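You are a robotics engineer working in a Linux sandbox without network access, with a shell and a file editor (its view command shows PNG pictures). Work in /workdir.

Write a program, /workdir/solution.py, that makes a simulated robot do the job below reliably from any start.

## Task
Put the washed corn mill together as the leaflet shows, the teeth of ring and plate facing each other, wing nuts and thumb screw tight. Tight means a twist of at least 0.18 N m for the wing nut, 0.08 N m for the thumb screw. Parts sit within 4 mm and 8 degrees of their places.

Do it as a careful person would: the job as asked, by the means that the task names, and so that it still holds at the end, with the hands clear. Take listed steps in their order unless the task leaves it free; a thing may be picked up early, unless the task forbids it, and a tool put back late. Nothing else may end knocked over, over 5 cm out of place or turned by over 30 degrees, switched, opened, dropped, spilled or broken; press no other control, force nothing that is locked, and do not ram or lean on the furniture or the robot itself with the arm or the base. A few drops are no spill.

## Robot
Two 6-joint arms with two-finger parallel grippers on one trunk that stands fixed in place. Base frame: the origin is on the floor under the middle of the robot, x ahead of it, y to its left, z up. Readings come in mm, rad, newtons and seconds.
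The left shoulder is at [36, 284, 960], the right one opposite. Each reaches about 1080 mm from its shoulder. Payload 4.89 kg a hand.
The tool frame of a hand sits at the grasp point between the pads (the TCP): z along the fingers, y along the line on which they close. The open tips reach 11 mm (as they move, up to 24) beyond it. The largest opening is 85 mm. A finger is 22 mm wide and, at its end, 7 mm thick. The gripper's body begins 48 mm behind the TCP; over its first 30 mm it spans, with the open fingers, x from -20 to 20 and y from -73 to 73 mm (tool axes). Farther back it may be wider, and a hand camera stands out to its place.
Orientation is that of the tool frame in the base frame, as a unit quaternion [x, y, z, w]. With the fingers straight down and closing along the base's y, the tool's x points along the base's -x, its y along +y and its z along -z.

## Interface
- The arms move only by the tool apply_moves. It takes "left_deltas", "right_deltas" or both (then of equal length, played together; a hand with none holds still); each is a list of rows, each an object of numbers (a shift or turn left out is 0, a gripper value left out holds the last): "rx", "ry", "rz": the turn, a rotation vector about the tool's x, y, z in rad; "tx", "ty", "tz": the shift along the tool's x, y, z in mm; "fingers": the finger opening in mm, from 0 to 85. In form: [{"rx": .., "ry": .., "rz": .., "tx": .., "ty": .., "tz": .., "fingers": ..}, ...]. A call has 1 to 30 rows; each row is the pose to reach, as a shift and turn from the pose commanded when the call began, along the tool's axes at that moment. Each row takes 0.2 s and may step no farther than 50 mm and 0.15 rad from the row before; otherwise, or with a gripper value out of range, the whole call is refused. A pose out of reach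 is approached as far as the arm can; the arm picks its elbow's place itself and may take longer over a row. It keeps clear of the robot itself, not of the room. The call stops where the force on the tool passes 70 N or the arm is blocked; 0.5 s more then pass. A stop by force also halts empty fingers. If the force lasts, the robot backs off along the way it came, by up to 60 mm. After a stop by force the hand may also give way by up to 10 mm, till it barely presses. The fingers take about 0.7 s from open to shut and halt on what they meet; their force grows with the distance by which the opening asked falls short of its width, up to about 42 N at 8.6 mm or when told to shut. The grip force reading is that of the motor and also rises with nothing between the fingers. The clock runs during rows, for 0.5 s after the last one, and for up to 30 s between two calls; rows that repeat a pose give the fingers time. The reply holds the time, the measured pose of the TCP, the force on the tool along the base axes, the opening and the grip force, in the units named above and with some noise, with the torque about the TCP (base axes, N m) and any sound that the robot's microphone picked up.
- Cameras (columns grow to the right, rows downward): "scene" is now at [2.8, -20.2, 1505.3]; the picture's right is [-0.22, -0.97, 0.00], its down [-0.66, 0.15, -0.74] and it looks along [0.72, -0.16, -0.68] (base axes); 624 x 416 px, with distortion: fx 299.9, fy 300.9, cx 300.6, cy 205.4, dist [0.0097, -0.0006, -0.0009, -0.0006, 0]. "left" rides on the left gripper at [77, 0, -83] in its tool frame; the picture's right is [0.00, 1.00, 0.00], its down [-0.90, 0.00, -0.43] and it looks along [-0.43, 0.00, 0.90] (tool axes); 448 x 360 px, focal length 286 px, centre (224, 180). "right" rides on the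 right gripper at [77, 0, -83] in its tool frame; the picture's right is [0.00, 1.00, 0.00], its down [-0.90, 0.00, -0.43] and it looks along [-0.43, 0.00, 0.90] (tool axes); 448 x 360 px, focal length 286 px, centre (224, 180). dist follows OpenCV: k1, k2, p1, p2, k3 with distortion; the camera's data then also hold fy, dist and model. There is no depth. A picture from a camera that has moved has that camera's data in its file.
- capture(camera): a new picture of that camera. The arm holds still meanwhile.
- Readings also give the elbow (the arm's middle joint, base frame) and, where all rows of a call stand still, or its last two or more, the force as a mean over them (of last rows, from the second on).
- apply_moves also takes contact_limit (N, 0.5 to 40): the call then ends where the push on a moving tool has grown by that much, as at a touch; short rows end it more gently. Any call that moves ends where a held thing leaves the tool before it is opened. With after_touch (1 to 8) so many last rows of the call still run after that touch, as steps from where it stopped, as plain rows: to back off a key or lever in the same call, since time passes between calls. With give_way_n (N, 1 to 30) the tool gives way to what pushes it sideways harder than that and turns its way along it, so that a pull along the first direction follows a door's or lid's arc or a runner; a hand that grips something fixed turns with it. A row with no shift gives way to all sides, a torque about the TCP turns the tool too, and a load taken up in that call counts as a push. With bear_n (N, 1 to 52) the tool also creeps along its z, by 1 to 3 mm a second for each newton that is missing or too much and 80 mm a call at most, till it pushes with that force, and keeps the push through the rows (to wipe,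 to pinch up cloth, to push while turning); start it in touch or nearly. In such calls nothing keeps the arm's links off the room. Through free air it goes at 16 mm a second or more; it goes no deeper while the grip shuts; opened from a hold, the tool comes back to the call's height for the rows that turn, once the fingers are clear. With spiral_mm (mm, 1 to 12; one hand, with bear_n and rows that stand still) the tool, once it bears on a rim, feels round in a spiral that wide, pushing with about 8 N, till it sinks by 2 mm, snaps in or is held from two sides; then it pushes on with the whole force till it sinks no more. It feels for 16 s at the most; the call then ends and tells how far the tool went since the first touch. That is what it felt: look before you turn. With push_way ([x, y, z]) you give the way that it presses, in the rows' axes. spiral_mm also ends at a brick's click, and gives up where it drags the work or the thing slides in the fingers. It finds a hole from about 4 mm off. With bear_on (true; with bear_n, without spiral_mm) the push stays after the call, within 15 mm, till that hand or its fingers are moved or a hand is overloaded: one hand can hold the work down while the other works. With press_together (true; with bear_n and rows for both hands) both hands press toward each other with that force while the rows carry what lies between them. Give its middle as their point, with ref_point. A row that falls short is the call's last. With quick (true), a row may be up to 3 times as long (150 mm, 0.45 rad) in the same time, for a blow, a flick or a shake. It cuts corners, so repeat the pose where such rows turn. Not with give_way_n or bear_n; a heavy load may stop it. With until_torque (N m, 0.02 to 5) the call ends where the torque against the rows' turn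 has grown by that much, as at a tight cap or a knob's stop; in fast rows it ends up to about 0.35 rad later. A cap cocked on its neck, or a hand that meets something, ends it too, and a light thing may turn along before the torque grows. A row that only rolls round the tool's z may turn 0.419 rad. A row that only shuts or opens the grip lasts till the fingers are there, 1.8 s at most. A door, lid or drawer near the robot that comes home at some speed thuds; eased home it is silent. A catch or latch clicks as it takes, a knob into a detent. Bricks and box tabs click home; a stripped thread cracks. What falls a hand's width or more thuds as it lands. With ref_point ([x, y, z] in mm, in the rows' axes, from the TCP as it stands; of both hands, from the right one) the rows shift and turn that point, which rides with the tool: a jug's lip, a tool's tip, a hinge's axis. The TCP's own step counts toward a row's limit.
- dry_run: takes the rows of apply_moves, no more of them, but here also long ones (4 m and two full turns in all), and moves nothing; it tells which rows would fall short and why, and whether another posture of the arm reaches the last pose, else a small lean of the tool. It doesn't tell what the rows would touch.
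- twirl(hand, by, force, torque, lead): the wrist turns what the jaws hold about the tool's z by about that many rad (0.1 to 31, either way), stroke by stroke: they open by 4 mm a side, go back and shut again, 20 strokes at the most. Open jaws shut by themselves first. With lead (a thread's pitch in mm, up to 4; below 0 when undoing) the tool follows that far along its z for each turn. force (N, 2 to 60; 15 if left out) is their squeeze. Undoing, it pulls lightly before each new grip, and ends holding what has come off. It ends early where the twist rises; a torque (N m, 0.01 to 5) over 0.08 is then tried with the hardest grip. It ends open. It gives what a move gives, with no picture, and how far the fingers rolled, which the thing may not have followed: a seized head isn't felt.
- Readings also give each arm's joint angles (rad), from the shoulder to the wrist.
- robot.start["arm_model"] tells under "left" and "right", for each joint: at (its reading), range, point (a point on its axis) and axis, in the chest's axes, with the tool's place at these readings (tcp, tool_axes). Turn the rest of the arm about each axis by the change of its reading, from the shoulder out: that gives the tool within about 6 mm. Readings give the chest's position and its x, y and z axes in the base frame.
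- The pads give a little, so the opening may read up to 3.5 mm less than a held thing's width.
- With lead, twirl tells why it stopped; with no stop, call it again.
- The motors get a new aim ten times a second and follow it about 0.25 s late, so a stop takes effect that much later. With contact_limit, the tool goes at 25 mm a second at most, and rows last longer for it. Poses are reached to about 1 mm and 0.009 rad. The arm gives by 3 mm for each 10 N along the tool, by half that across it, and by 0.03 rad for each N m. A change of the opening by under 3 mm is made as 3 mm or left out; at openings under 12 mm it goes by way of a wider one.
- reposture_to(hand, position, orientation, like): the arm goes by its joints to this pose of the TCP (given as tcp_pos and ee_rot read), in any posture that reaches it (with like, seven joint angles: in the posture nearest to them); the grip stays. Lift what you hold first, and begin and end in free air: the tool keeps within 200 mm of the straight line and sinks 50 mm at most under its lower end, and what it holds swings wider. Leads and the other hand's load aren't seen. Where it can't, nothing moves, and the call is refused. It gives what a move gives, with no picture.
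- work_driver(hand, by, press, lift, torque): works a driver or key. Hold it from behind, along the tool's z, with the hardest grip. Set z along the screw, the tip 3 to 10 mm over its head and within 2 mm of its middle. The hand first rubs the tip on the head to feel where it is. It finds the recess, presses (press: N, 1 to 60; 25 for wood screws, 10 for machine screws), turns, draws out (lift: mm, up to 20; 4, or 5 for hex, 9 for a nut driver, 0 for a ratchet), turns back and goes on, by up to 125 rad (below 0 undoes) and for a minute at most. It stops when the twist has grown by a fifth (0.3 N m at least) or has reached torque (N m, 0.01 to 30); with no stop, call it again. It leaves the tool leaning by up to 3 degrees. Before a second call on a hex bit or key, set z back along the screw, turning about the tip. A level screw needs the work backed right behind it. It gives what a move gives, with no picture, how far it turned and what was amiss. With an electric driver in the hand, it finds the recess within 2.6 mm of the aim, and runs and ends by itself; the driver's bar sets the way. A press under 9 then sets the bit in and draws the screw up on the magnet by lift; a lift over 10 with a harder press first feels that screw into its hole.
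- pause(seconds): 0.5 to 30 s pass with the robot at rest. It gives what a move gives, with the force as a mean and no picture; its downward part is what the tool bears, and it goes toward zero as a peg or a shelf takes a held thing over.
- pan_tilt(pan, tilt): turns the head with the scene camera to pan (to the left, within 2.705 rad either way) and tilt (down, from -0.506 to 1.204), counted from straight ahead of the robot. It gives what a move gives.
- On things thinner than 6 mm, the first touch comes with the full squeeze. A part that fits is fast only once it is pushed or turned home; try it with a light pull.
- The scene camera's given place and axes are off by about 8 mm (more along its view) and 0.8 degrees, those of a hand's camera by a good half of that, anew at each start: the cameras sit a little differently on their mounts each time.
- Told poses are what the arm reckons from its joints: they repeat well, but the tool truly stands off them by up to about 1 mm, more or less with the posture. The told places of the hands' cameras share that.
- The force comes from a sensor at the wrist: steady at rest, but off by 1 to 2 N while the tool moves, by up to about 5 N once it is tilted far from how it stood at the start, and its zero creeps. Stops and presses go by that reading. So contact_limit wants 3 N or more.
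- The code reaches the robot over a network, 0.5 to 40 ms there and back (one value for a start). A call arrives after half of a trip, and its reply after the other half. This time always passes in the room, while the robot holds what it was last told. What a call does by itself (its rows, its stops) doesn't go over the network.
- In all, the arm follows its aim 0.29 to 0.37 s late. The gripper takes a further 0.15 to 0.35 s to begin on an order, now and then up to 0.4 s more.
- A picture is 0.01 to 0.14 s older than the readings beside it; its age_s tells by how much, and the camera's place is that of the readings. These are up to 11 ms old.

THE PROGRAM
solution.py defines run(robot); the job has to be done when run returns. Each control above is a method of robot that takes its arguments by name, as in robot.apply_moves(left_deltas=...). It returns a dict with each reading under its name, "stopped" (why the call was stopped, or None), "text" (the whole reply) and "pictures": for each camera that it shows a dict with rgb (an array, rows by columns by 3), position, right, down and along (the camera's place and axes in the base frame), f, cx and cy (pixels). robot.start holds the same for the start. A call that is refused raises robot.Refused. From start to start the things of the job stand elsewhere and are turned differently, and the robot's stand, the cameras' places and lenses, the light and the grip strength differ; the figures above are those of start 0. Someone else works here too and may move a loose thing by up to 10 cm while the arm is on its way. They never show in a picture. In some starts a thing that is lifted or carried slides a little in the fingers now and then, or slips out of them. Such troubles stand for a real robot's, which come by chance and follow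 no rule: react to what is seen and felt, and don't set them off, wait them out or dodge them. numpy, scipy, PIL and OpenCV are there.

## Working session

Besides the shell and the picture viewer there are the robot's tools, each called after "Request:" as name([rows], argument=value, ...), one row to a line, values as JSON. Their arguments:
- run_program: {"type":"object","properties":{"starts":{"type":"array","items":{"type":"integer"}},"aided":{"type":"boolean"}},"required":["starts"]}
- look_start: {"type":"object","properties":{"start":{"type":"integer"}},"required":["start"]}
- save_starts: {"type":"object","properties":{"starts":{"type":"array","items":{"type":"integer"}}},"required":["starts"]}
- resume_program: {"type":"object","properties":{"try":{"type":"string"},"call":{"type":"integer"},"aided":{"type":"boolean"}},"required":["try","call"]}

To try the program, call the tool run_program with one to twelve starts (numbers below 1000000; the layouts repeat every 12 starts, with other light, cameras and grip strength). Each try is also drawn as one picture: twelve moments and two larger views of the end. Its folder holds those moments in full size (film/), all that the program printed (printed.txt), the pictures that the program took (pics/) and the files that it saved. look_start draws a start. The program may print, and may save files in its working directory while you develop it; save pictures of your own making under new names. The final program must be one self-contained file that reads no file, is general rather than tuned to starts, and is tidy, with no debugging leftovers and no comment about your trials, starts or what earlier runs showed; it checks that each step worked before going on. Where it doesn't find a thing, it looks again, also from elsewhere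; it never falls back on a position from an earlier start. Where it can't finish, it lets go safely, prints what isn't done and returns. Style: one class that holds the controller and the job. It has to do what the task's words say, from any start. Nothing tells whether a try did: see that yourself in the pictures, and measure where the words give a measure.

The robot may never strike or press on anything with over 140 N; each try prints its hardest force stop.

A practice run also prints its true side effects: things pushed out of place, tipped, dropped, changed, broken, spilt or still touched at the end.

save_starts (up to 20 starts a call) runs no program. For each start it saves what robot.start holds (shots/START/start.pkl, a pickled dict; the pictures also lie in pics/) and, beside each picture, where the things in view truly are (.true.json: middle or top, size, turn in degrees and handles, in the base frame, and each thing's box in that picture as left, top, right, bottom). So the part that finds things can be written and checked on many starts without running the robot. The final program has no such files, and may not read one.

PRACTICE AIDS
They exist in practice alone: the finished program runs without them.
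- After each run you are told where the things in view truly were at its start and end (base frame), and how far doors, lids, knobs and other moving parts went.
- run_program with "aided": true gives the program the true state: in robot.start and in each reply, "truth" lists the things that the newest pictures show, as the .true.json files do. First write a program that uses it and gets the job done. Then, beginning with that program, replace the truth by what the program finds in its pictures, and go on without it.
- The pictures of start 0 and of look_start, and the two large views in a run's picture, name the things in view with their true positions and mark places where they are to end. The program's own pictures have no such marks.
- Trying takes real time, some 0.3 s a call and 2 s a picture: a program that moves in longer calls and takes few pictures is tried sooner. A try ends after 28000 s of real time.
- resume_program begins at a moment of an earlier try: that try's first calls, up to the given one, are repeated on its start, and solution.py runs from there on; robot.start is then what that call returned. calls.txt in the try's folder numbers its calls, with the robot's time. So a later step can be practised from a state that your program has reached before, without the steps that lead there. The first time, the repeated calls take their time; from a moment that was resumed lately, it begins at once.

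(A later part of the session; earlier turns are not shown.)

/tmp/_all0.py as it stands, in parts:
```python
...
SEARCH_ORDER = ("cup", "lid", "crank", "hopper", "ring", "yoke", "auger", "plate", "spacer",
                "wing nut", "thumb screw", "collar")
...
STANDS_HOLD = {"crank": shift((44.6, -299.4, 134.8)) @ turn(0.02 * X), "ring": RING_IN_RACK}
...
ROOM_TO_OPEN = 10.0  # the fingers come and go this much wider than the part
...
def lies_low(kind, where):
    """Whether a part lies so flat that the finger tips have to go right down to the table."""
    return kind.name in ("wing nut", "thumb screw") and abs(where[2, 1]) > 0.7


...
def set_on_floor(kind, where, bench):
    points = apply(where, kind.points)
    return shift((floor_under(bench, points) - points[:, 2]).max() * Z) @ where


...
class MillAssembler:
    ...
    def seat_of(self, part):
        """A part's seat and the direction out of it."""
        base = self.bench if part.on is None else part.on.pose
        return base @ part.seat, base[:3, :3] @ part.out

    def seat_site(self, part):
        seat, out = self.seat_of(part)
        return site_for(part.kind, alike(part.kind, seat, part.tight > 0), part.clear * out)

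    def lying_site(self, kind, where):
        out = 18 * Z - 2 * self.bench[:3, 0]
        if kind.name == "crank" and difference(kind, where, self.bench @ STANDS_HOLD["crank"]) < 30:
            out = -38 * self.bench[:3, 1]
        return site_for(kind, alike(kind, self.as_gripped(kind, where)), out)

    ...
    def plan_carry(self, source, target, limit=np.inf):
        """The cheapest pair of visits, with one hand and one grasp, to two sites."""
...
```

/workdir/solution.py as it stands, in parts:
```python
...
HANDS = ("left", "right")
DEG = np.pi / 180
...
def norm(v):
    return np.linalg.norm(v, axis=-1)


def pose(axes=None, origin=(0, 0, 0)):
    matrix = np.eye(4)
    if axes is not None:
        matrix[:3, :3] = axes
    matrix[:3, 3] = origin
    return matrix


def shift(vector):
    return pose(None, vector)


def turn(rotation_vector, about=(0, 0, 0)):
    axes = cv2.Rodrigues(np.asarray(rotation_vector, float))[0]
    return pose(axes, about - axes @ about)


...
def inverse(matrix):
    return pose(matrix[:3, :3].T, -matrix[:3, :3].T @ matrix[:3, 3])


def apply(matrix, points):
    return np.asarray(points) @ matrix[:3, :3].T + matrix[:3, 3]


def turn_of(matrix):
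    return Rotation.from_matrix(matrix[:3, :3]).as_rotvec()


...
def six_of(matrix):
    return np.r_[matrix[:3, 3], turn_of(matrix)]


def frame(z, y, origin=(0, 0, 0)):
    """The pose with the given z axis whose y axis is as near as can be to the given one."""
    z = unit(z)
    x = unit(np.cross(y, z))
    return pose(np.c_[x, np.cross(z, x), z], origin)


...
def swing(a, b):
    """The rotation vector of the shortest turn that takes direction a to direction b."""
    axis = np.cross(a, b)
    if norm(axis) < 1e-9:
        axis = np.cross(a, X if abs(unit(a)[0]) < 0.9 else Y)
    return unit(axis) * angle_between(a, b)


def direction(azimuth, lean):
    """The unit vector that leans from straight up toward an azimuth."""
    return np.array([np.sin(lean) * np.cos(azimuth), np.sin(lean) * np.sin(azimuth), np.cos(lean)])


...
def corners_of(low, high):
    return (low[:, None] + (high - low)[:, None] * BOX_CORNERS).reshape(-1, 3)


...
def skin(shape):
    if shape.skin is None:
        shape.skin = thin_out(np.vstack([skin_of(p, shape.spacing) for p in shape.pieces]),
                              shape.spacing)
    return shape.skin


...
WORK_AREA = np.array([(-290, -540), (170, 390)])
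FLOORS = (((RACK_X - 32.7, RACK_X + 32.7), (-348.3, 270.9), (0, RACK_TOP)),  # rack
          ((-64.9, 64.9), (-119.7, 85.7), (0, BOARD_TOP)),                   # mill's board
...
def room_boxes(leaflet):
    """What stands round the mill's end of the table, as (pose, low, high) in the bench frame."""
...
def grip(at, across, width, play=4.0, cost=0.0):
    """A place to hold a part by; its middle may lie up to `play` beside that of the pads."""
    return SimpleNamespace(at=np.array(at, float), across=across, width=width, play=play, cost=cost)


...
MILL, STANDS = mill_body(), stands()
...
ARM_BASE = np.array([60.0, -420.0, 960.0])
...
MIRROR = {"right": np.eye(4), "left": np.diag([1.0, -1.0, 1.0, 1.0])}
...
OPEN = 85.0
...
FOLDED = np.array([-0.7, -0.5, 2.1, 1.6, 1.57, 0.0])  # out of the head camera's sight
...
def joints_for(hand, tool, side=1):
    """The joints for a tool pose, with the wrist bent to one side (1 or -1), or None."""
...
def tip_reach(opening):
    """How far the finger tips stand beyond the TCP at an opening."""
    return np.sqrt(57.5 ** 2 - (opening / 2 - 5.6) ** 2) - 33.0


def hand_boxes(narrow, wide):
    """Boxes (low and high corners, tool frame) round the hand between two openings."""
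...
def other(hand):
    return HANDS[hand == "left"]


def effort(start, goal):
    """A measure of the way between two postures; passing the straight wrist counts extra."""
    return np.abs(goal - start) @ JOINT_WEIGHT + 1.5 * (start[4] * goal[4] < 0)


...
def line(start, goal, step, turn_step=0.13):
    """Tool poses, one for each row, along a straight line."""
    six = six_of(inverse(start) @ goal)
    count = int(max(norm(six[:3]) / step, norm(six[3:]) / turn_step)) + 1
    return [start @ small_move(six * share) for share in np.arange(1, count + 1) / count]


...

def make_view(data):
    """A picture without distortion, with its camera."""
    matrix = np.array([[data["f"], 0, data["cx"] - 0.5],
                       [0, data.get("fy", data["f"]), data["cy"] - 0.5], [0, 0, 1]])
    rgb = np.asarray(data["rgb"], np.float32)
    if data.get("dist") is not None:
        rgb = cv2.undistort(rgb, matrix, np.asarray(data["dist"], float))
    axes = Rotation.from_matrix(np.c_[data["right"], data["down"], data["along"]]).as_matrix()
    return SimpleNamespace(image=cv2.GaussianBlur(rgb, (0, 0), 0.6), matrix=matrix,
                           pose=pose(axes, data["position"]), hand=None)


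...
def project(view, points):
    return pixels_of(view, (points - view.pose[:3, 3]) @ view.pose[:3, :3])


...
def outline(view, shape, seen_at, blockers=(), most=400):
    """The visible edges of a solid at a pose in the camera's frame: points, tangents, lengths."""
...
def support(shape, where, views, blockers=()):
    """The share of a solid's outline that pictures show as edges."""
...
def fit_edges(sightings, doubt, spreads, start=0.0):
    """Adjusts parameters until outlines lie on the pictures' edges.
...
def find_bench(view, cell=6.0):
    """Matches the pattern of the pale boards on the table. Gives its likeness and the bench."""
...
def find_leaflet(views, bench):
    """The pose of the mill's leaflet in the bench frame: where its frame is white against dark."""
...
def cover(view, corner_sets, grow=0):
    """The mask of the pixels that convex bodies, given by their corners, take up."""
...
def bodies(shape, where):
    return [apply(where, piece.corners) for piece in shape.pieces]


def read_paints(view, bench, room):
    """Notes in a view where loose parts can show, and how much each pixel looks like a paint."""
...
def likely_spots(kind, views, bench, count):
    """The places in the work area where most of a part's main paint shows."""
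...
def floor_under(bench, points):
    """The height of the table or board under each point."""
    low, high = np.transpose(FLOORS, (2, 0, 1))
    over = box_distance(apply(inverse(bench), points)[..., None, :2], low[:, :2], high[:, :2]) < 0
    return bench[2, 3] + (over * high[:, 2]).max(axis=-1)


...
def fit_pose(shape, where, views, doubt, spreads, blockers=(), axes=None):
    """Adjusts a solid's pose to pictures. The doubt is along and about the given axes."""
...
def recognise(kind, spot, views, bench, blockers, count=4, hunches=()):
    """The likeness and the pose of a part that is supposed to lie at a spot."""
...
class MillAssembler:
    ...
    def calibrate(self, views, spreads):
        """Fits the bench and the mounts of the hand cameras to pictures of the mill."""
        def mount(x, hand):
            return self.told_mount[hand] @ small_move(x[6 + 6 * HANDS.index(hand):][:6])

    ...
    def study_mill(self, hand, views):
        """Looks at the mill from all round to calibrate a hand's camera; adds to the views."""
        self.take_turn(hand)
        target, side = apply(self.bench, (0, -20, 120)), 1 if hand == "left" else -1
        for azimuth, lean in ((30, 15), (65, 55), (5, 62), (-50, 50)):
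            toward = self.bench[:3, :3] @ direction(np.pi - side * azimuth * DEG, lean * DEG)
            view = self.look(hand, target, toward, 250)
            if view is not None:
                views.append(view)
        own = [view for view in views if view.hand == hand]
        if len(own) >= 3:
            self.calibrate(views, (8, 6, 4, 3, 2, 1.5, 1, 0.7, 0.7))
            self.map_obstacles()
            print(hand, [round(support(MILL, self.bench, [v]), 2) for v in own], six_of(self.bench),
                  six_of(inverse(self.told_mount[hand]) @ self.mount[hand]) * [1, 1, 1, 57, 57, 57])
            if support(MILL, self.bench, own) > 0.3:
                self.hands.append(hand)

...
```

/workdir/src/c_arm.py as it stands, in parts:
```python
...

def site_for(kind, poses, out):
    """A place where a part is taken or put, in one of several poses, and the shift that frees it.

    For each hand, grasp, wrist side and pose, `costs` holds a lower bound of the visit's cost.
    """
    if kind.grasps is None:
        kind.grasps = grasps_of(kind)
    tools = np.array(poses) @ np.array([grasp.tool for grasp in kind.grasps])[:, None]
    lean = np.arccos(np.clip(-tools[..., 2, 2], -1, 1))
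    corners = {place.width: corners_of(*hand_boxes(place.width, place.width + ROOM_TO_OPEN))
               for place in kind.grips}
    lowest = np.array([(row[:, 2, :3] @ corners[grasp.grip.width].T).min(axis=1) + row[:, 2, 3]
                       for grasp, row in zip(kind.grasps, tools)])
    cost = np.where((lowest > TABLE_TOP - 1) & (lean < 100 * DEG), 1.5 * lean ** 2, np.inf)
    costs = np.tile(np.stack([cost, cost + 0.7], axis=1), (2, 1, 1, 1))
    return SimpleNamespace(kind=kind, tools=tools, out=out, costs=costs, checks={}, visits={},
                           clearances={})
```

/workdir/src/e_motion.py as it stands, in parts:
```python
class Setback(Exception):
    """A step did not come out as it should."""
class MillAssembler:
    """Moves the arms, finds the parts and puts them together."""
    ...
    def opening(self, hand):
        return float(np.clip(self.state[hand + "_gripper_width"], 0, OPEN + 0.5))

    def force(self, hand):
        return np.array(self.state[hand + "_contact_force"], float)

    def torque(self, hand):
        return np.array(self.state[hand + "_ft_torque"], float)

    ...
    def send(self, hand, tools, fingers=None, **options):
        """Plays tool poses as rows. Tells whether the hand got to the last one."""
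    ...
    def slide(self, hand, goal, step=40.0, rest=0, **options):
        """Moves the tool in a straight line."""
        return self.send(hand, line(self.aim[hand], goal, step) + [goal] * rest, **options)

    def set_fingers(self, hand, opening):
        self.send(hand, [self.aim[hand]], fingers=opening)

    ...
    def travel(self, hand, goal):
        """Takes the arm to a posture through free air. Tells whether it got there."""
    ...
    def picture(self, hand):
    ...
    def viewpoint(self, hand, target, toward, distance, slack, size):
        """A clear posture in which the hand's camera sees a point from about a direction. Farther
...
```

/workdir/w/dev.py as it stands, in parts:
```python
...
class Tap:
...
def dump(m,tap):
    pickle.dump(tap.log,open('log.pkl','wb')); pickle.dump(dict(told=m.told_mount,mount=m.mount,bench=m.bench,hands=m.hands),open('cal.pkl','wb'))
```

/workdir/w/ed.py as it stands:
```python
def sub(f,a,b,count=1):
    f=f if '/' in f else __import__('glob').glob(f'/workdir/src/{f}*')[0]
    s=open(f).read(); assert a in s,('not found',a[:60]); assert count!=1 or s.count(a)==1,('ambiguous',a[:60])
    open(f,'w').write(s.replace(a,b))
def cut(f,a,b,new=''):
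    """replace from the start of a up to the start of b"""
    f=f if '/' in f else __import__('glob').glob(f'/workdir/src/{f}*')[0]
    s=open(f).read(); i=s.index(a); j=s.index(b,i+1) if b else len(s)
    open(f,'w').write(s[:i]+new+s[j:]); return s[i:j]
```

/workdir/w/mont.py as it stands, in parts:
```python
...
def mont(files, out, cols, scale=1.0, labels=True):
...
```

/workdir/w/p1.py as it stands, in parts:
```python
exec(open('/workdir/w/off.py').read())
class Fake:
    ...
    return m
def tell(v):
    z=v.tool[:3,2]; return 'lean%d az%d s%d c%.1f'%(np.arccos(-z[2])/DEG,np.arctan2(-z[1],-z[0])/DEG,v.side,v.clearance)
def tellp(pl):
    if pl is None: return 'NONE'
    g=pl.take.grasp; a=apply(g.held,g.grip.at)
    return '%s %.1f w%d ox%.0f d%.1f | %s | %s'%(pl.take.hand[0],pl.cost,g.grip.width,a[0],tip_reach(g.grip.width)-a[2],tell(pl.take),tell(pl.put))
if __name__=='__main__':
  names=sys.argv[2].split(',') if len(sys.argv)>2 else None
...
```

Request:
run_program(starts=[4,6], aided=true)

```text
start 4: the program ran to its end; ended at 37 s after 34 calls; force stops 0; side effects: none; picture: runs/013_start4/film.png
truly, at the start (base frame, mm): feed auger middle [351.0, 564.0, 764.0], turned -49.0 degrees; grinding ring middle [517.0, 435.0, 777.0], turned -45.0 degrees; grinding plate middle [639.0, 336.0, 759.0], turned -50.0 degrees; brass collar middle [548.0, 527.0, 751.0], turned -11.0 degrees; yoke middle [611.0, 724.0, 758.0], turned 85.0 degrees; nylon spacer middle [865.0, 213.0, 753.0], turned 70.0 degrees; crank middle [943.0, 365.0, 830.0], turned -45.0 degrees; hopper middle [841.0, 491.0, 778.0], turned -54.0 degrees; wooden hopper lid middle [760.0, 364.0, 757.0], turned -89.0 degrees; small enamel cup middle [488.0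, 587.0, 757.0], turned -35.0 degrees; wing nut middle [647.0, 419.0, 747.0], turned -52.0 degrees; wing nut middle [578.0, 359.0, 755.0], turned -96.0 degrees; thumb screw middle [794.0, 122.0, 746.0], turned -51.0 degrees
truly, at the end (base frame, mm): feed auger middle [351.0, 564.0, 764.0], turned -49.0 degrees; grinding ring middle [517.0, 435.0, 777.0], turned -45.0 degrees; grinding plate middle [639.0, 336.0, 759.0], turned -50.0 degrees; brass collar middle [548.0, 527.0, 751.0], turned -11.0 degrees; yoke middle [611.0, 724.0, 758.0], turned 85.0 degrees; nylon spacer middle [865.0, 213.0, 753.0], turned 70.0 degrees; crank middle [943.0, 365.0, 830.0], turned -45.0 degrees; hopper middle [841.0, 491.0, 778.0], turned -54.0 degrees; wooden hopper lid middle [760.0, 364.0, 757.0], turned -89.0 degrees; small enamel cup middle [488.0, 587.0, 757.0], turned -35.0 degrees; wing nut middle [647.0, 419.0, 747.0], turned -52.0 degrees; wing nut middle [578.0, 359.0, 755.0], turned -96.0 degrees; thumb screw middle [794.0, 122.0, 746.0], turned -51.0 degrees
0.35  1.99  4.    6.  ]
3 [6.  9.  7.5] [ 0.35 -0.3  -0.45  1.99  4.    6.  ]
4 [ 8. 12. 10.] [ 0.25 -0.2  -0.45  5.99 12.    6.01]
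5 [10.  15.  12.5] [ 0.25 -0.3  -0.45  5.99 12.   14.01]
6 [12. 18. 15.] [ 0.15 -0.3  -0.45  9.99 18.   14.01]
7 [14.  21.  17.5] [ 0.15 -0.2  -0.35  9.99 18.   14.01]
0 [ 0.61  0.34 -0.87 -0.99 -0.5   2.78] [ 0.62  0.44 -0.85 -0.99 -0.5   2.78] [ 493.2  601.4 1108.7]
1 [ 0.29 -0.31 -0.57 -0.86  0.28 -3.21] [ 0.21 -0.1  -0.48 -0.97 -1.72 -3.15] [ 528.7  591.5 1107.4]
2 [ 0.63  0.05 -0.87 -1.65  0.05  0.57] [ 0.61  0.3  -0.5   0.33  0.23  2.57] [ 536.3  562.1 1124.3]
3 [ 0.81 -0.82 -0.82 -1.68 -1.46  1.31] [ 0.84 -0.53 -0.7  -1.68 -1.46  1.31] [ 538.   557.6 1114.9]
4 [ 0.94 -0.02 -0.73  0.32 -0.83  2.43] [ 1.04 -0.02 -0.73  2.27 -2.87  2.39] [ 614.9  492.7 1118.3]
5 [ 0.46 -0.16 -0.13 -1.49 -1.9   1.23] [ 0.37 -0.15 -0.15 -1.22 -0.36 -1.13] [ 422.4  523.8 1122.2]
6 [ 0.48  0.19 -0.48 -0.13  4.59 -1.9 ] [ 0.48  0.19 -0.48 -2.11  4.46 -1.65] [ 527.4  502.5 1111.2]
7 [ 0.41  0.32 -0.79 -0.85 -3.13  3.29] [ 0.93  0.17 -0.88 -0.94 -1.15  1.27] [ 509.4  530.6 1117.1]
clock: 36.6
left_tcp_pos: [509.4, 530.6, 1117.1]
left_ee_rot: [-0.05, 0.999, -0.009, -0.004]
left_contact_force: [0.6, -1.2, 0.5]
left_mean force: [0.47, -1.0, 0.0]
left_ft_torque: [0.18, 0.07, -0.01]
left_gripper_width: 85.3
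left_gripper_force: 0.2
left_joint angles: [-0.541, -0.108, 0.0, 1.735, 1.611, 1.559, -0.443]
left_elbow: [25.1, 391.0, 1383.1]
right_tcp_pos: [382.9, 64.6, 1117.1]
right_ee_rot: [0.0, 1.0, 0.0, 0.0]
right_contact_force: [0.0, 0.2, 0.3]
right_mean force: [0.12, 0.32, 0.23]
right_ft_torque: [-0.02, 0.0, 0.03]
right_gripper_width: 85.3
right_gripper_force: 0.0
right_joint angles: [0.75, 0.178, 0.0, 1.443, 1.621, 1.571, 0.75]
right_elbow: [109.9, -363.9, 1377.9]
left joints allow a turn about the tool's z of: [2.618, -3.491]
chest position: [-0.1, 0.1, 959.9]
chest axes: [[1.0, 0.0, 0.0], [0.0, 1.0, 0.0], [0.0, 0.0, 1.0]]
head pan, tilt: [0.485, 0.796]
dict_keys(['stopped', 'text', 'clock', 'left_tcp_pos', 'left_ee_rot', 'left_contact_force', 'left_mean force', 'left_ft_torque', 'left_gripper_width', 'left_gripper_force', 'left_joint angles', 'left_elbow', 'right_tcp_pos', 'right_ee_rot', 'right_contact_force', 'right_mean force', 'right_ft_torque', 'right_gripper_width', 'right_gripper_force', 'right_joint angles', 'right_elbow', "left joints allow a turn about the tool's z of", 'chest position', 'chest axes', 'head pan, tilt', 'truth', 'pictures'])

start 6: the program ran to its end; ended at 35 s after 34 calls; force stops 0; side effects: none; picture: runs/013_start6/film.png
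truly, at the start (base frame, mm): feed auger middle [828.0, 288.0, 756.0], turned 178.0 degrees; grinding ring middle [673.0, -9.0, 777.0], turned -90.0 degrees; grinding plate middle [881.0, 90.0, 749.0], turned -90.0 degrees; brass collar middle [751.0, 90.0, 751.0], turned 23.0 degrees; yoke middle [846.0, 174.0, 758.0], turned 84.0 degrees; nylon spacer middle [863.0, -343.0, 753.0], turned -106.0 degrees; crank middle [925.0, -359.0, 830.0], turned -90.0 degrees; hopper middle [753.0, -394.0, 778.0], turned -2.0 degrees; wooden hopper lid middle [925.0, -211.0, 757.0], turned 25.0 degrees; small enamel cup middle [780.0, 13.0, 757.0], turned -81.0 degrees; wing nut middle [981.0, -355.0, 747.0], turned 63.0 degrees; thumb screw middle [772.0, -253.0, 746.0], turned -61.0 degrees
truly, at the end (base frame, mm): feed auger middle [828.0, 288.0, 756.0], turned 178.0 degrees; grinding ring middle [673.0, -9.0, 777.0], turned -90.0 degrees; grinding plate middle [881.0, 90.0, 749.0], turned -90.0 degrees; brass collar middle [751.0, 90.0, 751.0], turned 23.0 degrees; yoke middle [846.0, 174.0, 758.0], turned 84.0 degrees; nylon spacer middle [863.0, -343.0, 753.0], turned -106.0 degrees; crank middle [925.0, -359.0, 830.0], turned -90.0 degrees; hopper middle [753.0, -394.0, 778.0], turned -2.0 degrees; wooden hopper lid middle [925.0, -211.0, 757.0], turned 25.0 degrees; small enamel cup middle [780.0, 13.0, 757.0], turned -81.0 degrees; wing nut middle [981.0, -355.0, 747.0], turned 63.0 degrees; thumb screw middle [772.0, -253.0, 746.0], turned -61.0 degrees
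  0.45 0.   0.   0.  ]
3 [6.  9.  7.5] [-0.05  0.4   0.55  8.    8.   10.  ]
4 [ 8. 12. 10.] [0.05 0.2  0.45 8.   8.   8.  ]
5 [10.  15.  12.5] [ 0.65  0.2   0.35  8.   18.   10.  ]
6 [12. 18. 15.] [ 0.65  0.2   0.35  8.   18.   10.  ]
7 [14.  21.  17.5] [ 0.65  0.2   0.35  8.   18.   18.  ]
0 [ 1.23  0.1   0.21 -0.69 -4.41  0.46] [ 0.98  0.05  0.46 -1.04 -2.52  2.79] [ 540.5  300.1 1158.2]
1 [ 0.86  0.3   0.54 -0.53  4.2  -5.38] [ 1.06  0.27  0.55 -0.64  2.2  -5.33] [ 575.8  290.6 1157.2]
2 [ 0.6   0.05  0.8  -1.7  -0.08 -1.55] [ 0.69  0.3   0.37  0.36 -2.14 -3.41] [ 584.1  260.7 1174.3]
3 [ 0.52 -0.02  0.13  0.99 -1.57 -2.28] [ 0.59 -0.14  0.14  0.99 -1.57 -2.28] [ 586.   256.7 1164.9]
4 [ 0.2   0.23  0.27  0.57  3.41 -3.31] [ 0.59  0.2   0.49 -1.51 -0.54 -3.52] [ 663.2  191.7 1168.1]
5 [ 1.04 -0.07  0.04  0.51 -4.11  1.4 ] [ 0.73  0.04  0.17 -1.44 -1.63  2.81] [ 469.9  222.6 1172.5]
6 [ 0.7   0.52  0.12 -4.12  6.32  0.56] [ 0.88  0.45 -0.03 -3.85  2.36  0.61] [ 575.   201.4 1161.5]
7 [ 0.45 -0.16  0.12  1.07 -3.09 -2.72] [ 0.09  0.41  0.61 -1.03 -1.2  -2.74] [ 558.1  229.6 1166.4]
clock: 34.8
left_tcp_pos: [558.1, 229.6, 1166.4]
left_ee_rot: [-0.052, 0.999, -0.009, -0.003]
left_contact_force: [0.0, -0.6, -0.1]
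left_mean force: [0.09, -0.39, -0.02]
left_ft_torque: [0.08, -0.02, -0.01]
left_gripper_width: 85.1
left_gripper_force: 0.1
left_joint angles: [0.103, 0.058, 0.0, 1.45, 1.504, 1.552, 0.208]
left_elbow: [84.1, 411.0, 1383.9]
right_tcp_pos: [513.4, -224.5, 1180.0]
right_ee_rot: [0.0, 1.0, 0.0, 0.0]
right_contact_force: [0.0, 0.2, 0.5]
right_mean force: [0.08, 0.2, 0.66]
right_ft_torque: [-0.03, -0.01, 0.01]
right_gripper_width: 85.1
right_gripper_force: 0.0
right_joint angles: [0.133, -0.035, 0.0, 1.51, 1.477, 1.571, 0.133]
right_elbow: [43.8, -415.1, 1385.0]
left joints allow a turn about the tool's z of: [3.142, -2.793]
chest position: [-0.1, 0.0, 960.1]
chest axes: [[1.0, 0.0, 0.0], [0.0, 1.0, 0.0], [0.0, 0.0, 1.0]]
head pan, tilt: [-0.014, 0.735]
dict_keys(['stopped', 'text', 'clock', 'left_tcp_pos', 'left_ee_rot', 'left_contact_force', 'left_mean force', 'left_ft_torque', 'left_gripper_width', 'left_gripper_force', 'left_joint angles', 'left_elbow', 'right_tcp_pos', 'right_ee_rot', 'right_contact_force', 'right_mean force', 'right_ft_torque', 'right_gripper_width', 'right_gripper_force', 'right_joint angles', 'right_elbow', "left joints allow a turn about the tool's z of", 'chest position', 'chest axes', 'head pan, tilt', 'truth', 'pictures'])
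```

```bash
cd /workdir && cp solution.py w/old_solution.py && git init -q . 2>/dev/null; printf 'runs/\nshots/\npics/\nstart0/\n*.png\n*.pkl\n__pycache__\n' > .gitignore
cat > src/f_looking.py <<'E'

    def look(self, hand, target, toward, distance, slack=0.35, size=999.0):
        """A picture of a point from about a direction, or None if the hand cannot get there."""
        joints = self.viewpoint(hand, target, toward, distance, slack, size)
        if joints is None:
            return None
        self.take_turn(hand)
        if not self.travel(hand, joints):
            return None
        if self.opening(hand) < OPEN - 5:
            self.set_fingers(hand, OPEN)
        return self.picture(hand)

    def nearest_hands(self, point, hands):
        return sorted(hands, key=lambda hand: norm(apply(MIRROR[hand], ARM_BASE) - point))

    def take_turn(self, hand):
        """Folds the other arm away so that this one has the table to itself."""
        if effort(self.joints(other(hand)), FOLDED) > 0.2 and not self.travel(other(hand), FOLDED):
            raise Setback(f"the {other(hand)} arm cannot get out of the way")

    def placed(self, without=None):
        """The solids on the bench with their poses."""
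        return [(MILL, self.bench), (STANDS, self.bench)] + [
            (part.kind.shape, part.pose) for part in self.parts
            if part is not without and part.pose is not None]

    def map_obstacles(self, without=None):
        self.cloud = cKDTree(np.vstack([apply(where, skin(shape))
                                        for shape, where in self.placed(without)]))

    def find_mill(self):
        """Finds the bench with the head camera and confirms it with a hand camera."""
        for hand in HANDS:
            self.travel(hand, FOLDED)
            self.set_fingers(hand, OPEN)
        pan = self.state["head pan, tilt"][0]
        for glance in (0, 0.5, -0.5, 1.0, -1.0):
            self.state = self.robot.pan_tilt(pan=pan + glance, tilt=0.7)
            scene = make_view(self.robot.capture(camera="scene")["pictures"]["scene"])
            score, self.bench = find_bench(scene)
            if score < 0.25:
                continue
            self.room = room_boxes(find_leaflet([scene], self.bench))
            self.map_obstacles()
            target = apply(self.bench, (-110, 0, 0))
            hand = self.nearest_hands(target, HANDS)[0]
            view = self.look(hand, target, self.bench[:3, :3] @ direction(2.6, 0.3), 430)
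            if view is not None:
                score, self.bench = find_bench(view)
                if score > 0.25:
                    self.map_obstacles()
                    return view
            self.travel(hand, FOLDED)
        raise Setback("the mill is nowhere to be seen")

E
sed -n '/^    def calibrate/,/^    def study_mill/p' w/old_solution.py | head -n -1 >> src/f_looking.py
cat >> src/f_looking.py <<'E'
    def study_mill(self, hand, views):
        """Looks at the mill from all round to calibrate a hand's camera; adds to the views."""
        target, side = apply(self.bench, (0, -20, 120)), 1 if hand == "left" else -1
        for azimuth, lean in ((30, 15), (65, 55), (5, 62), (-50, 50)):
            toward = self.bench[:3, :3] @ direction(np.pi - side * azimuth * DEG, lean * DEG)
            view = self.look(hand, target, toward, 250)
            if view is not None:
                views.append(view)
        own = [view for view in views if view.hand == hand]
        if len(own) >= 3:
            self.calibrate(views, (8, 6, 4, 3, 2, 1.5, 1, 0.7, 0.7))
            self.map_obstacles()
            print(hand, np.array([support(MILL, self.bench, [v]) for v in own]), six_of(self.bench), six_of(inverse(self.told_mount[hand]) @ self.mount[hand]) * [1, 1, 1, 57, 57, 57])  #DBG
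            if support(MILL, self.bench, own) > 0.3:
                self.hands.append(hand)

    def scan(self, targets, toward=Z):
        """Pictures from above of points of the bench, each by the nearest hand."""
        views = []
        for hand in sorted(self.hands, key=lambda hand: -effort(self.joints(hand), FOLDED)):
            views += [self.look(hand, target, toward, 310, slack=0.6)
                      for target in apply(self.bench, targets)
                      if self.nearest_hands(target, self.hands)[0] == hand]
        return [view for view in views if view is not None]

    def get_bearings(self):
        views = [self.find_mill()]
        for hand in self.nearest_hands(self.bench[:3, 3], HANDS):
            self.study_mill(hand, views)
        if not self.hands:
            raise Setback("no hand camera shows the mill clearly")
        self.room = room_boxes(find_leaflet(views, self.bench))
        self.find_in(views + self.scan(SCAN_POINTS))

    def sort_out(self, views, without=None):
        """Prepares views for a search by masking what is known."""
        for view in views:
            read_paints(view, self.bench, self.room)
            view.free &= ~cover(view, [body for item in self.placed(without)[2:]
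                                       for body in bodies(*item)], 2)

    def find_in(self, views):
        """Looks in pictures for all parts whose place is not known."""
        self.sort_out(views)
        missing = [part for part in self.parts if part.pose is None]
        for part in sorted(missing, key=lambda part: SEARCH_ORDER.index(part.kind.name)):
            kind, found = part.kind, [(0.0, None)]
            if kind.name in STANDS_HOLD:
                where = self.bench @ STANDS_HOLD[kind.name]
                found = [recognise(kind, apply(where, kind.shape.middle), views, self.bench,
                                   self.placed()[:2], 0, [where])]
            if found[0][0] < LIKE_ENOUGH:
                count = {"brass": 5, "steel": 4}.get(kind.paint, 3)
                found += [recognise(kind, spot, views, self.bench, self.placed()[:1])
                          for spot in likely_spots(kind, views, self.bench, count)]
            score, where = max(found, key=lambda item: item[0])
            print("found", kind.name, np.array([f[0] for f in found]), err(self, kind, where))  #DBG
            if score > LIKE_ENOUGH:
                part.pose = where
                for view in views:
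                    view.free &= ~cover(view, bodies(kind.shape, where), 2)

    def search(self, part, near):
        """Scans the bench for a part, outward from a point, then again from other sides."""
        near = apply(inverse(self.bench), near) * (1, 1, 0)
        targets = [near] + sorted(SCAN_POINTS, key=lambda point: norm(point - near))
        for toward in (Z, direction(2.0, 0.6), direction(-2.0, 0.6)):
            for first in range(0, len(targets), 2):
                self.find_in(self.scan(targets[first:first + 2], self.bench[:3, :3] @ toward))
                if part.pose is not None:
                    return
        raise Setback(f"the {part.kind.name} is nowhere to be seen")

    def close_views(self, part):
        """Two near pictures of a part from different sides."""
        kind, middle = part.kind, apply(part.pose, part.kind.shape.middle)
        upright = abs(part.pose[2, 2]) > 0.9
        axis = self.bench[:3, 0] if upright else part.pose[:3, 2]
        azimuth = np.arctan2(axis[1], axis[0]) + np.pi / 2 * (upright or not kind.teeth)
        views = []
        for toward in (direction(azimuth + half, 0.7 if kind.teeth else 0.5) for half in (0, np.pi)):
            for hand in self.nearest_hands(middle, self.hands):
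                view = self.look(hand, middle, toward, 235, slack=1.2, size=kind.shape.radius)
                if view is not None:
                    views.append(view)
                    break
        return views

    def neighbours(self, part, point, reach=90):
        return [(shape, where) for shape, where in self.placed(part)
                if norm(apply(where, shape.middle) - point) < shape.radius + reach]

    def examine(self, part):
        """Measures a loose part's pose from close by, and searches for it if it is gone."""
        kind, spot = part.kind, self.bench[:3, 3]
        for _ in range(4):
            if part.pose is None:
                self.search(part, spot)
            spot = apply(part.pose, kind.shape.middle)
            self.map_obstacles()
            views = self.close_views(part)
            self.sort_out(views, part)
            hunches = [part.pose, turn(np.pi * Z, spot) @ part.pose]
            score, where = recognise(kind, spot, views, self.bench, self.neighbours(part, spot), 3, hunches)
            print("examined", kind.name, len(views), round(score, 2), err(self, kind, where))  #DBG
            [show(view, [(kind.shape, where)]) for view in views if where is not None]  #DBG
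            part.pose = where if score > LIKE_ENOUGH else None
            if part.pose is None:
                self.find_in(views)
            elif norm(apply(where, kind.shape.middle) - spot) < 25:
                grounded = set_on_floor(kind, where, self.bench)
                part.pose = grounded if grounded[2, 3] > where[2, 3] - 2 else where
                return
        raise Setback(f"the {kind.name} cannot be made out")
E
cat > src/h_handling.py <<'E'

    # ------------------------------------------------------------------------------- handling

    def follow(self, hand, waypoints, step=20.0, **options):
        tools = [tool for a, b in itertools.pairwise([self.aim[hand]] + waypoints)
                 for tool in line(a, b, step)]
        return self.send(hand, tools, **options)

    def go_to(self, visit, tool):
        self.take_turn(visit.hand)
        if not self.travel(visit.hand, joints_for(visit.hand, tool, visit.side)):
            raise Setback("the arm did not get through")

    def take(self, part, visit):
        """Picks a part up. Gives its pose in the tool frame."""
        hand, kind, width = visit.hand, part.kind, visit.grasp.grip.width
        self.map_obstacles()
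        self.set_fingers(hand, width + ROOM_TO_OPEN)
        self.go_to(visit, visit.empty[-1])
        way = [tool for a, b in itertools.pairwise([visit.tool] + visit.empty) for tool in line(a, b, 15)]
        near = [tool for tool in way if norm((tool - visit.tool)[:3, 3]) < 40]
        self.follow(hand, way[:len(near) - 2:-1])
        view = self.picture(hand)
        blockers = self.neighbours(part, visit.tool[:3, 3])
        seen = fit_pose(kind.shape, part.pose, [view], (1.2, 1.2, 0.3, 0.003, 0.003, 0.5 / kind.shape.radius),
                        (4, 3, 2, 1.2, 0.8), blockers)
        shown = support(kind.shape, seen, [view], blockers)
        correction = seen @ inverse(part.pose)
        print("  pre-grasp", round(shown, 2), (seen - part.pose)[:3, 3], turn_of(correction) / DEG)  #DBG
        show(view, [(kind.shape, seen)], blockers)  #DBG
        tool = correction @ visit.tool
        if lies_low(kind, seen):
            tips = apply(tool, corners_of(*hand_boxes(width, width)))
            tool = shift(-min((tips[:, 2] - floor_under(self.bench, tips)).min() - 0.6, 3) * Z) @ tool
        self.follow(hand, [correction @ there for there in near[-2::-1]] + [tool], contact_limit=12)
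        print("  at grasp", six_of(inverse(tool) @ self.tool(hand)), self.force(hand))  #DBG
        self.set_fingers(hand, 0)
        print("  closed", width, self.opening(hand), self.state[hand + "_gripper_force"], self.force(hand))  #DBG
        held = inverse(self.tool(hand)) @ seen
        self.load[hand] = apply(held, kind.coarse)
        self.map_obstacles(part)
        self.follow(hand, [correction @ visit.loaded[0]] + visit.loaded[1:], step=12)
        print("  lifted", self.opening(hand), self.force(hand), self.torque(hand))  #DBG
        return held

    def in_hand(self, kind, held, view):
        """A held part's pose in the tool frame as a picture shows it, and how well it does."""
        where = fit_pose(kind.shape, view.tool @ held, [view], (1.5, 1.0, 1.5, 0.02, 0.05, 0.03),
                         (6, 4, 3, 2, 1.2, 0.8), axes=view.tool[:3, :3])
        return inverse(view.tool) @ where, support(kind.shape, where, [view])

    def drift(self, view, blockers):
        """The shift between where the mill is reckoned to be and where a near picture shows it."""
        fixed = [(MILL, self.bench)] + [(part.kind.shape, part.pose) for part in self.parts if part.fitted]

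        def place(x, where):
            return inverse(view.pose) @ shift(x) @ where

        sightings = [(view, shape, partial(place, where=where),
                      blockers + [item for item in fixed if item[1] is not where]) for shape, where in fixed]
        return shift(fit_edges(sightings, (0.8, 0.8, 0.8), (3, 2, 1.2, 0.8)))

    def line_up(self, part, hand, held, goal):
        """Looks at a held part before its goal. Gives the tool pose that puts it there, and the
        part's pose in the tool frame."""
        view = self.picture(hand)
        before = held  #DBG
        held, shown = self.in_hand(part.kind, held, view)
        drift = self.drift(view, [(part.kind.shape, view.tool @ held)])
        print("  in hand", round(shown, 2), (held - before)[:3, 3], turn_of(held @ inverse(before)) / DEG, "drift", drift[:3, 3], err(self, part.kind, view.tool @ held))  #DBG
        show(view, [(part.kind.shape, view.tool @ held), (MILL, drift @ self.bench)] + [(p.kind.shape, drift @ p.pose) for p in self.parts if p.fitted], True)  #DBG
        return nearest_alike(part, drift @ goal, view.tool @ held) @ inverse(held), held

    def put(self, part, visit, held):
        """Carries a held part to its seat and pushes it home."""
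        hand, (seat, out) = visit.hand, self.seat_of(part)
        self.go_to(visit, visit.loaded[-1])
        self.follow(hand, visit.loaded[-2::-1])
        tool, held = self.line_up(part, hand, held, seat)
        if part.clear > part.guided + 15:
            self.follow(hand, [shift(gap * out) @ tool for gap in (part.clear, part.guided + 8)], contact_limit=6)
            tool, held = self.line_up(part, hand, held, seat)
        self.slide(hand, shift((part.guided + 4) * out) @ tool)
        print("  before", (self.tool(hand) - tool)[:3, 3], self.force(hand), "plan diff", six_of(inverse(visit.tool) @ tool))  #DBG
        self.follow(hand, [shift(-3 * out) @ tool], step=2.5, contact_limit=6)
        print("  pushed", (self.tool(hand) - tool)[:3, 3], self.force(hand))  #DBG
        return tool, held

    def let_go(self, part, visit, held):
        hand = visit.hand
        part.pose = self.tool(hand) @ held
        self.set_fingers(hand, visit.grasp.grip.width + ROOM_TO_OPEN)
        self.load[hand] = None
        self.map_obstacles()
        offset = self.aim[hand] @ inverse(visit.tool)
        self.follow(hand, [offset @ visit.empty[0], visit.empty[1]], step=12)

    def inspect(self, part):
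        views = self.close_views(part)
        blockers = self.neighbours(part, part.pose[:3, 3])
        for view in views:
            view.pose = inverse(self.drift(view, [(part.kind.shape, part.pose)])) @ view.pose
        lean = 1.5 / part.kind.shape.radius
        part.pose = fit_pose(part.kind.shape, part.pose, views, (2, 2, 2, lean, lean, lean), (3, 2, 1.2, 0.8), blockers)
        seat = self.seat_of(part)[0]
        print("  inspect", round(support(part.kind.shape, part.pose, views, blockers), 2), (part.pose - seat)[:3, 3] @ self.bench[:3, :3], turn_of(part.pose @ inverse(nearest_alike(part, seat, part.pose))) / DEG, err(self, part.kind, part.pose))  #DBG
        for view in views:  #DBG
            show(view, [(part.kind.shape, part.pose)], blockers)  #DBG

    def fit(self, part):
        self.examine(part)
        self.map_obstacles(part)
        plan = self.plan_carry(self.lying_site(part.kind, part.pose), self.seat_site(part))
        print("  plan", tellp(plan))  #DBG
        if plan is None:
            raise Setback("no plan")
        held = self.take(part, plan.take)
        tool, held = self.put(part, plan.put, held)
        self.let_go(part, plan.put, held)
        self.inspect(part)
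        part.fitted = True
E
cat >> w/dev.py <<'E'
NAME={'auger':'feed auger','ring':'grinding ring','plate':'grinding plate','collar':'brass collar','spacer':'nylon spacer','lid':'wooden hopper lid','cup':'small enamel cup'}
def err(m,kind,W):
    if W is None: return ''
    c=apply(W,kind.shape.middle); s='at %s up %s'%(apply(inverse(m.bench),c).round(1),W[2,:3].round(2))
    tr=[np.array(t['centre']) for t in m.robot.truth or [] if t['name']==NAME.get(kind.name,kind.name)]
    return s+(' err %s'%min((c-t for t in tr),key=norm).round(1) if tr else '')
def tell(v):
    z=v.tool[:3,2]; return 'lean%d az%d s%d c%.1f'%(np.arccos(-z[2])/DEG,np.arctan2(-z[1],-z[0])/DEG,v.side,v.clearance)
def tellp(pl):
    if pl is None: return 'NONE'
    g=pl.take.grasp; a=apply(g.held,g.grip.at)
    return '%s %.1f w%d ox%.0f d%.1f | %s | %s'%(pl.take.hand[0],pl.cost,g.grip.width,a[0],tip_reach(g.grip.width)-a[2],tell(pl.take),tell(pl.put))
SHOWN=[0]
def show(v,items,blockers=()):
    im=cv2.resize((255*(v.image[...,::-1]/255.)**0.7).astype(np.uint8),None,fx=2,fy=2,interpolation=cv2.INTER_CUBIC)
    for i,(sh,T) in enumerate(items):
        bl=[x for j,x in enumerate(items) if j!=i] if blockers is True else blockers
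        for p in (outline(v,sh,inverse(v.pose)@T,bl,most=300).pixels+0.5)*2-0.5: cv2.circle(im,tuple((p*16).astype(int)),10,(0,255,0) if i==0 else (255,0,255),-1,cv2.LINE_AA,4)
    c=np.clip((project(v,apply(items[0][1],items[0][0].middle))*2).astype(int),(200,200),(696,520))
    SHOWN[0]+=1; cv2.imwrite('v%03d_%d_%d.jpg'%(SHOWN[0],*c),im)
def checkpoint(m,**extra):
    n=m.robot.n; print('== checkpoint',n,'clock',m.state['clock'],'cpu %.0f'%time.process_time(),'pic',SHOWN[0])
    pickle.dump(dict(told=m.told_mount,mount=m.mount,bench=m.bench,hands=m.hands,room=m.room,aim=m.aim,load=m.load,extra=extra,
        parts=[{k:v for k,v in vars(p).items() if k in('pose','fitted')} for p in m.parts]),open(f'ck{n}.pkl','wb'))
def restore(m,f):
    d=pickle.loads(f); m.told_mount,m.mount,m.bench,m.hands,m.room,m.aim,m.load=[d[k] for k in('told','mount','bench','hands','room','aim','load')]
    for p,q in zip(m.parts,d['parts']): vars(p).update(q)
    m.map_obstacles(); return d['extra']
CK=None
def begin(robot):
    global print
    import builtins,re
    log=open('log.txt','w')
    def print(*a,**k): log.write(re.sub(r' +',' ',' '.join(map(str,a))).replace('[ ','[').replace(' ]',']')+'\n'); log.flush()
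    tap=Tap(robot)
    if CK is not None:
        d=dict(f=1,cx=1,cy=1,rgb=np.zeros((4,4,3)),right=X,down=Y,along=Z,position=X)
        tap.start=dict(robot.start,pictures=dict(left=d,right=d))
        if 'left_tcp_pos' not in tap.start: tap.start=dict(tap.pause(seconds=0.5),pictures=dict(left=d,right=d))
        tap.n+=CKN
    m=MillAssembler(tap); m.extra=restore(m,CK) if CK is not None else None
    return m
E
cat > w/t4.py <<'E'

def run(robot):
    m=begin(robot)
    try:
        if CK is None: m.get_bearings(); checkpoint(m)
        for p in m.parts[:5]:
            if not p.fitted: m.fit(p); checkpoint(m)
    except Exception: print(traceback.format_exc())
    dump(m,m.robot)
E
cat > w/build.py <<'E'
import sys,glob
# build.py driver [run call]
s=''.join(open(f).read() for f in sorted(glob.glob('/workdir/src/*.py')))+open('/workdir/w/dev.py').read()
if len(sys.argv)>2:
    d=glob.glob(f'/workdir/runs/{sys.argv[2]}*')[0]; s+='CK=%r\nCKN=%s\n'%(open(f'{d}/ck{sys.argv[3]}.pkl','rb').read(),sys.argv[3])
open('/workdir/solution.py','w').write(s+open(f'/workdir/w/{sys.argv[1]}.py').read())
E
cat > w/sv.py <<'E'
import sys,glob,cv2,os
sys.path.insert(0,'/workdir/w'); from mont import mont
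d=glob.glob(f'/workdir/runs/{sys.argv[1]}*')[0]; ims=[]; h=sys.argv[3] if len(sys.argv)>3 else '200'; cols=int(sys.argv[4]) if len(sys.argv)>4 else 4
ids=[i for a in sys.argv[2].split(',') for i in range(int(a.split('-')[0]),int(a.split('-')[-1])+1)]
for i in ids:
    for f in glob.glob(d+'/v%03d_*.jpg'%i):
        im=cv2.imread(f); x,y=map(int,os.path.basename(f)[:-4].split('_')[1:])
        if h!='full': H=int(h); im=im[max(y-H,0):y+H,max(x-H,0):x+H]
        w=1280//cols; im=cv2.resize(im,(w,w*im.shape[0]//im.shape[1]),interpolation=cv2.INTER_AREA); cv2.putText(im,str(i),(3,14),0,0.5,(0,255,255)); ims.append(im)
mont(ims,'/workdir/w/a.png',cols)
E
python - <<'E'
import sys; sys.path.insert(0,'w')
from ed import *
sub('b_','FLOORS = (','''SCAN_POINTS = np.array([(-180, -90, 0), (-180, -270, 0), (-180, -450, 0), (50, -430, 0), (50, -220, 0),
                        (-180, 90, 0), (-180, 270, 0), (50, 300, 0), (50, 130, 0)], float)
FLOORS = (''')
sub('d_','def make_view','LIKE_ENOUGH = 0.17\n\n\ndef make_view')
sub('c_','def site_for','''def nearest_alike(part, goal, where):
    """Of the poses that are as good as the goal, the one that is least turned from a given one."""
    goal = max((goal @ twin for twin in part.kind.twins), key=lambda option: option[:3, 2] @ where[:3, 2])
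    if part.kind.round or part.tight:
        return pose((turn(swing(where[:3, 2], goal[:3, 2])) @ where)[:3, :3], goal[:3, 3])
    return goal


def site_for''')
cut('w/p1.py','def tell(v)',"if __name__")
E
python w/build.py t4 && python -c "import solution" && python -m pyflakes solution.py 2>&1 | head; git add -A >/dev/null; git commit -qm wip; grep -n "between = " src/e_motion.py
```

```text
python3.13: No module named pyflakes
193:            between = target - np.arange(size + 20, distance, 10)[:, None] * line_of_sightbash: git: command not found
bash: git: command not found
```

Request:
run_program(starts=[4,6], aided=true)

```text
start 4: the program ran to its end; ended at 206 s after 98 calls; force stops 0; side effects: none; picture: runs/014_start4/film.png
truly, at the start (base frame, mm): feed auger middle [351.0, 564.0, 764.0], turned -49.0 degrees; grinding ring middle [517.0, 435.0, 777.0], turned -45.0 degrees; grinding plate middle [639.0, 336.0, 759.0], turned -50.0 degrees; brass collar middle [548.0, 527.0, 751.0], turned -11.0 degrees; yoke middle [611.0, 724.0, 758.0], turned 85.0 degrees; nylon spacer middle [865.0, 213.0, 753.0], turned 70.0 degrees; crank middle [943.0, 365.0, 830.0], turned -45.0 degrees; hopper middle [841.0, 491.0, 778.0], turned -54.0 degrees; wooden hopper lid middle [760.0, 364.0, 757.0], turned -89.0 degrees; small enamel cup middle [488.0, 587.0, 757.0], turned -35.0 degrees; wing nut middle [647.0, 419.0, 747.0], turned -52.0 degrees; wing nut middle [578.0, 359.0, 755.0], turned -96.0 degrees; thumb screw middle [794.0, 122.0, 746.0], turned -51.0 degrees
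truly, at the end (base frame, mm): grinding plate middle [639.0, 336.0, 759.0], turned -50.0 degrees; brass collar middle [548.0, 527.0, 751.0], turned -11.0 degrees; yoke middle [611.0, 724.0, 758.0], turned 85.0 degrees; nylon spacer middle [865.0, 213.0, 753.0], turned 70.0 degrees; hopper middle [841.0, 491.0, 778.0], turned -54.0 degrees; wooden hopper lid middle [760.0, 364.0, 757.0], turned -89.0 degrees; small enamel cup middle [488.0, 587.0, 757.0], turned -35.0 degrees; wing nut middle [647.0, 419.0, 747.0], turned -52.0 degrees; wing nut middle [578.0, 359.0, 755.0], turned -96.0 degrees; thumb screw middle [794.0, 122.0, 746.0], turned -51.0 degrees

start 6: the program ran to its end; ended at 406 s after 177 calls; force stops 0; side effects: none; picture: runs/014_start6/film.png
truly, at the start (base frame, mm): feed auger middle [828.0, 288.0, 756.0], turned 178.0 degrees; grinding ring middle [673.0, -9.0, 777.0], turned -90.0 degrees; grinding plate middle [881.0, 90.0, 749.0], turned -90.0 degrees; brass collar middle [751.0, 90.0, 751.0], turned 23.0 degrees; yoke middle [846.0, 174.0, 758.0], turned 84.0 degrees; nylon spacer middle [863.0, -343.0, 753.0], turned -106.0 degrees; crank middle [925.0, -359.0, 830.0], turned -90.0 degrees; hopper middle [753.0, -394.0, 778.0], turned -2.0 degrees; wooden hopper lid middle [925.0, -211.0, 757.0], turned 25.0 degrees; small enamel cup middle [780.0, 13.0, 757.0], turned -81.0 degrees; wing nut middle [981.0, -355.0, 747.0], turned 63.0 degrees; thumb screw middle [772.0, -253.0, 746.0], turned -61.0 degrees
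truly, at the end (base frame, mm): feed auger middle [880.0, -81.0, 889.0], turned -90.0 degrees; grinding ring middle [880.0, -27.0, 889.0], turned -90.0 degrees; grinding plate middle [880.0, -14.0, 888.0], turned -90.0 degrees; brass collar middle [880.0, 3.0, 888.0], turned -90.0 degrees; yoke middle [879.0, 41.0, 884.0], turned -90.0 degrees; nylon spacer middle [863.0, -343.0, 753.0], turned -106.0 degrees; crank middle [925.0, -359.0, 830.0], turned -90.0 degrees; hopper middle [753.0, -394.0, 778.0], turned -2.0 degrees; wooden hopper lid middle [925.0, -211.0, 757.0], turned 25.0 degrees; small enamel cup middle [780.0, 13.0, 757.0], turned -81.0 degrees; thumb screw middle [772.0, -253.0, 746.0], turned -61.0 degrees
```

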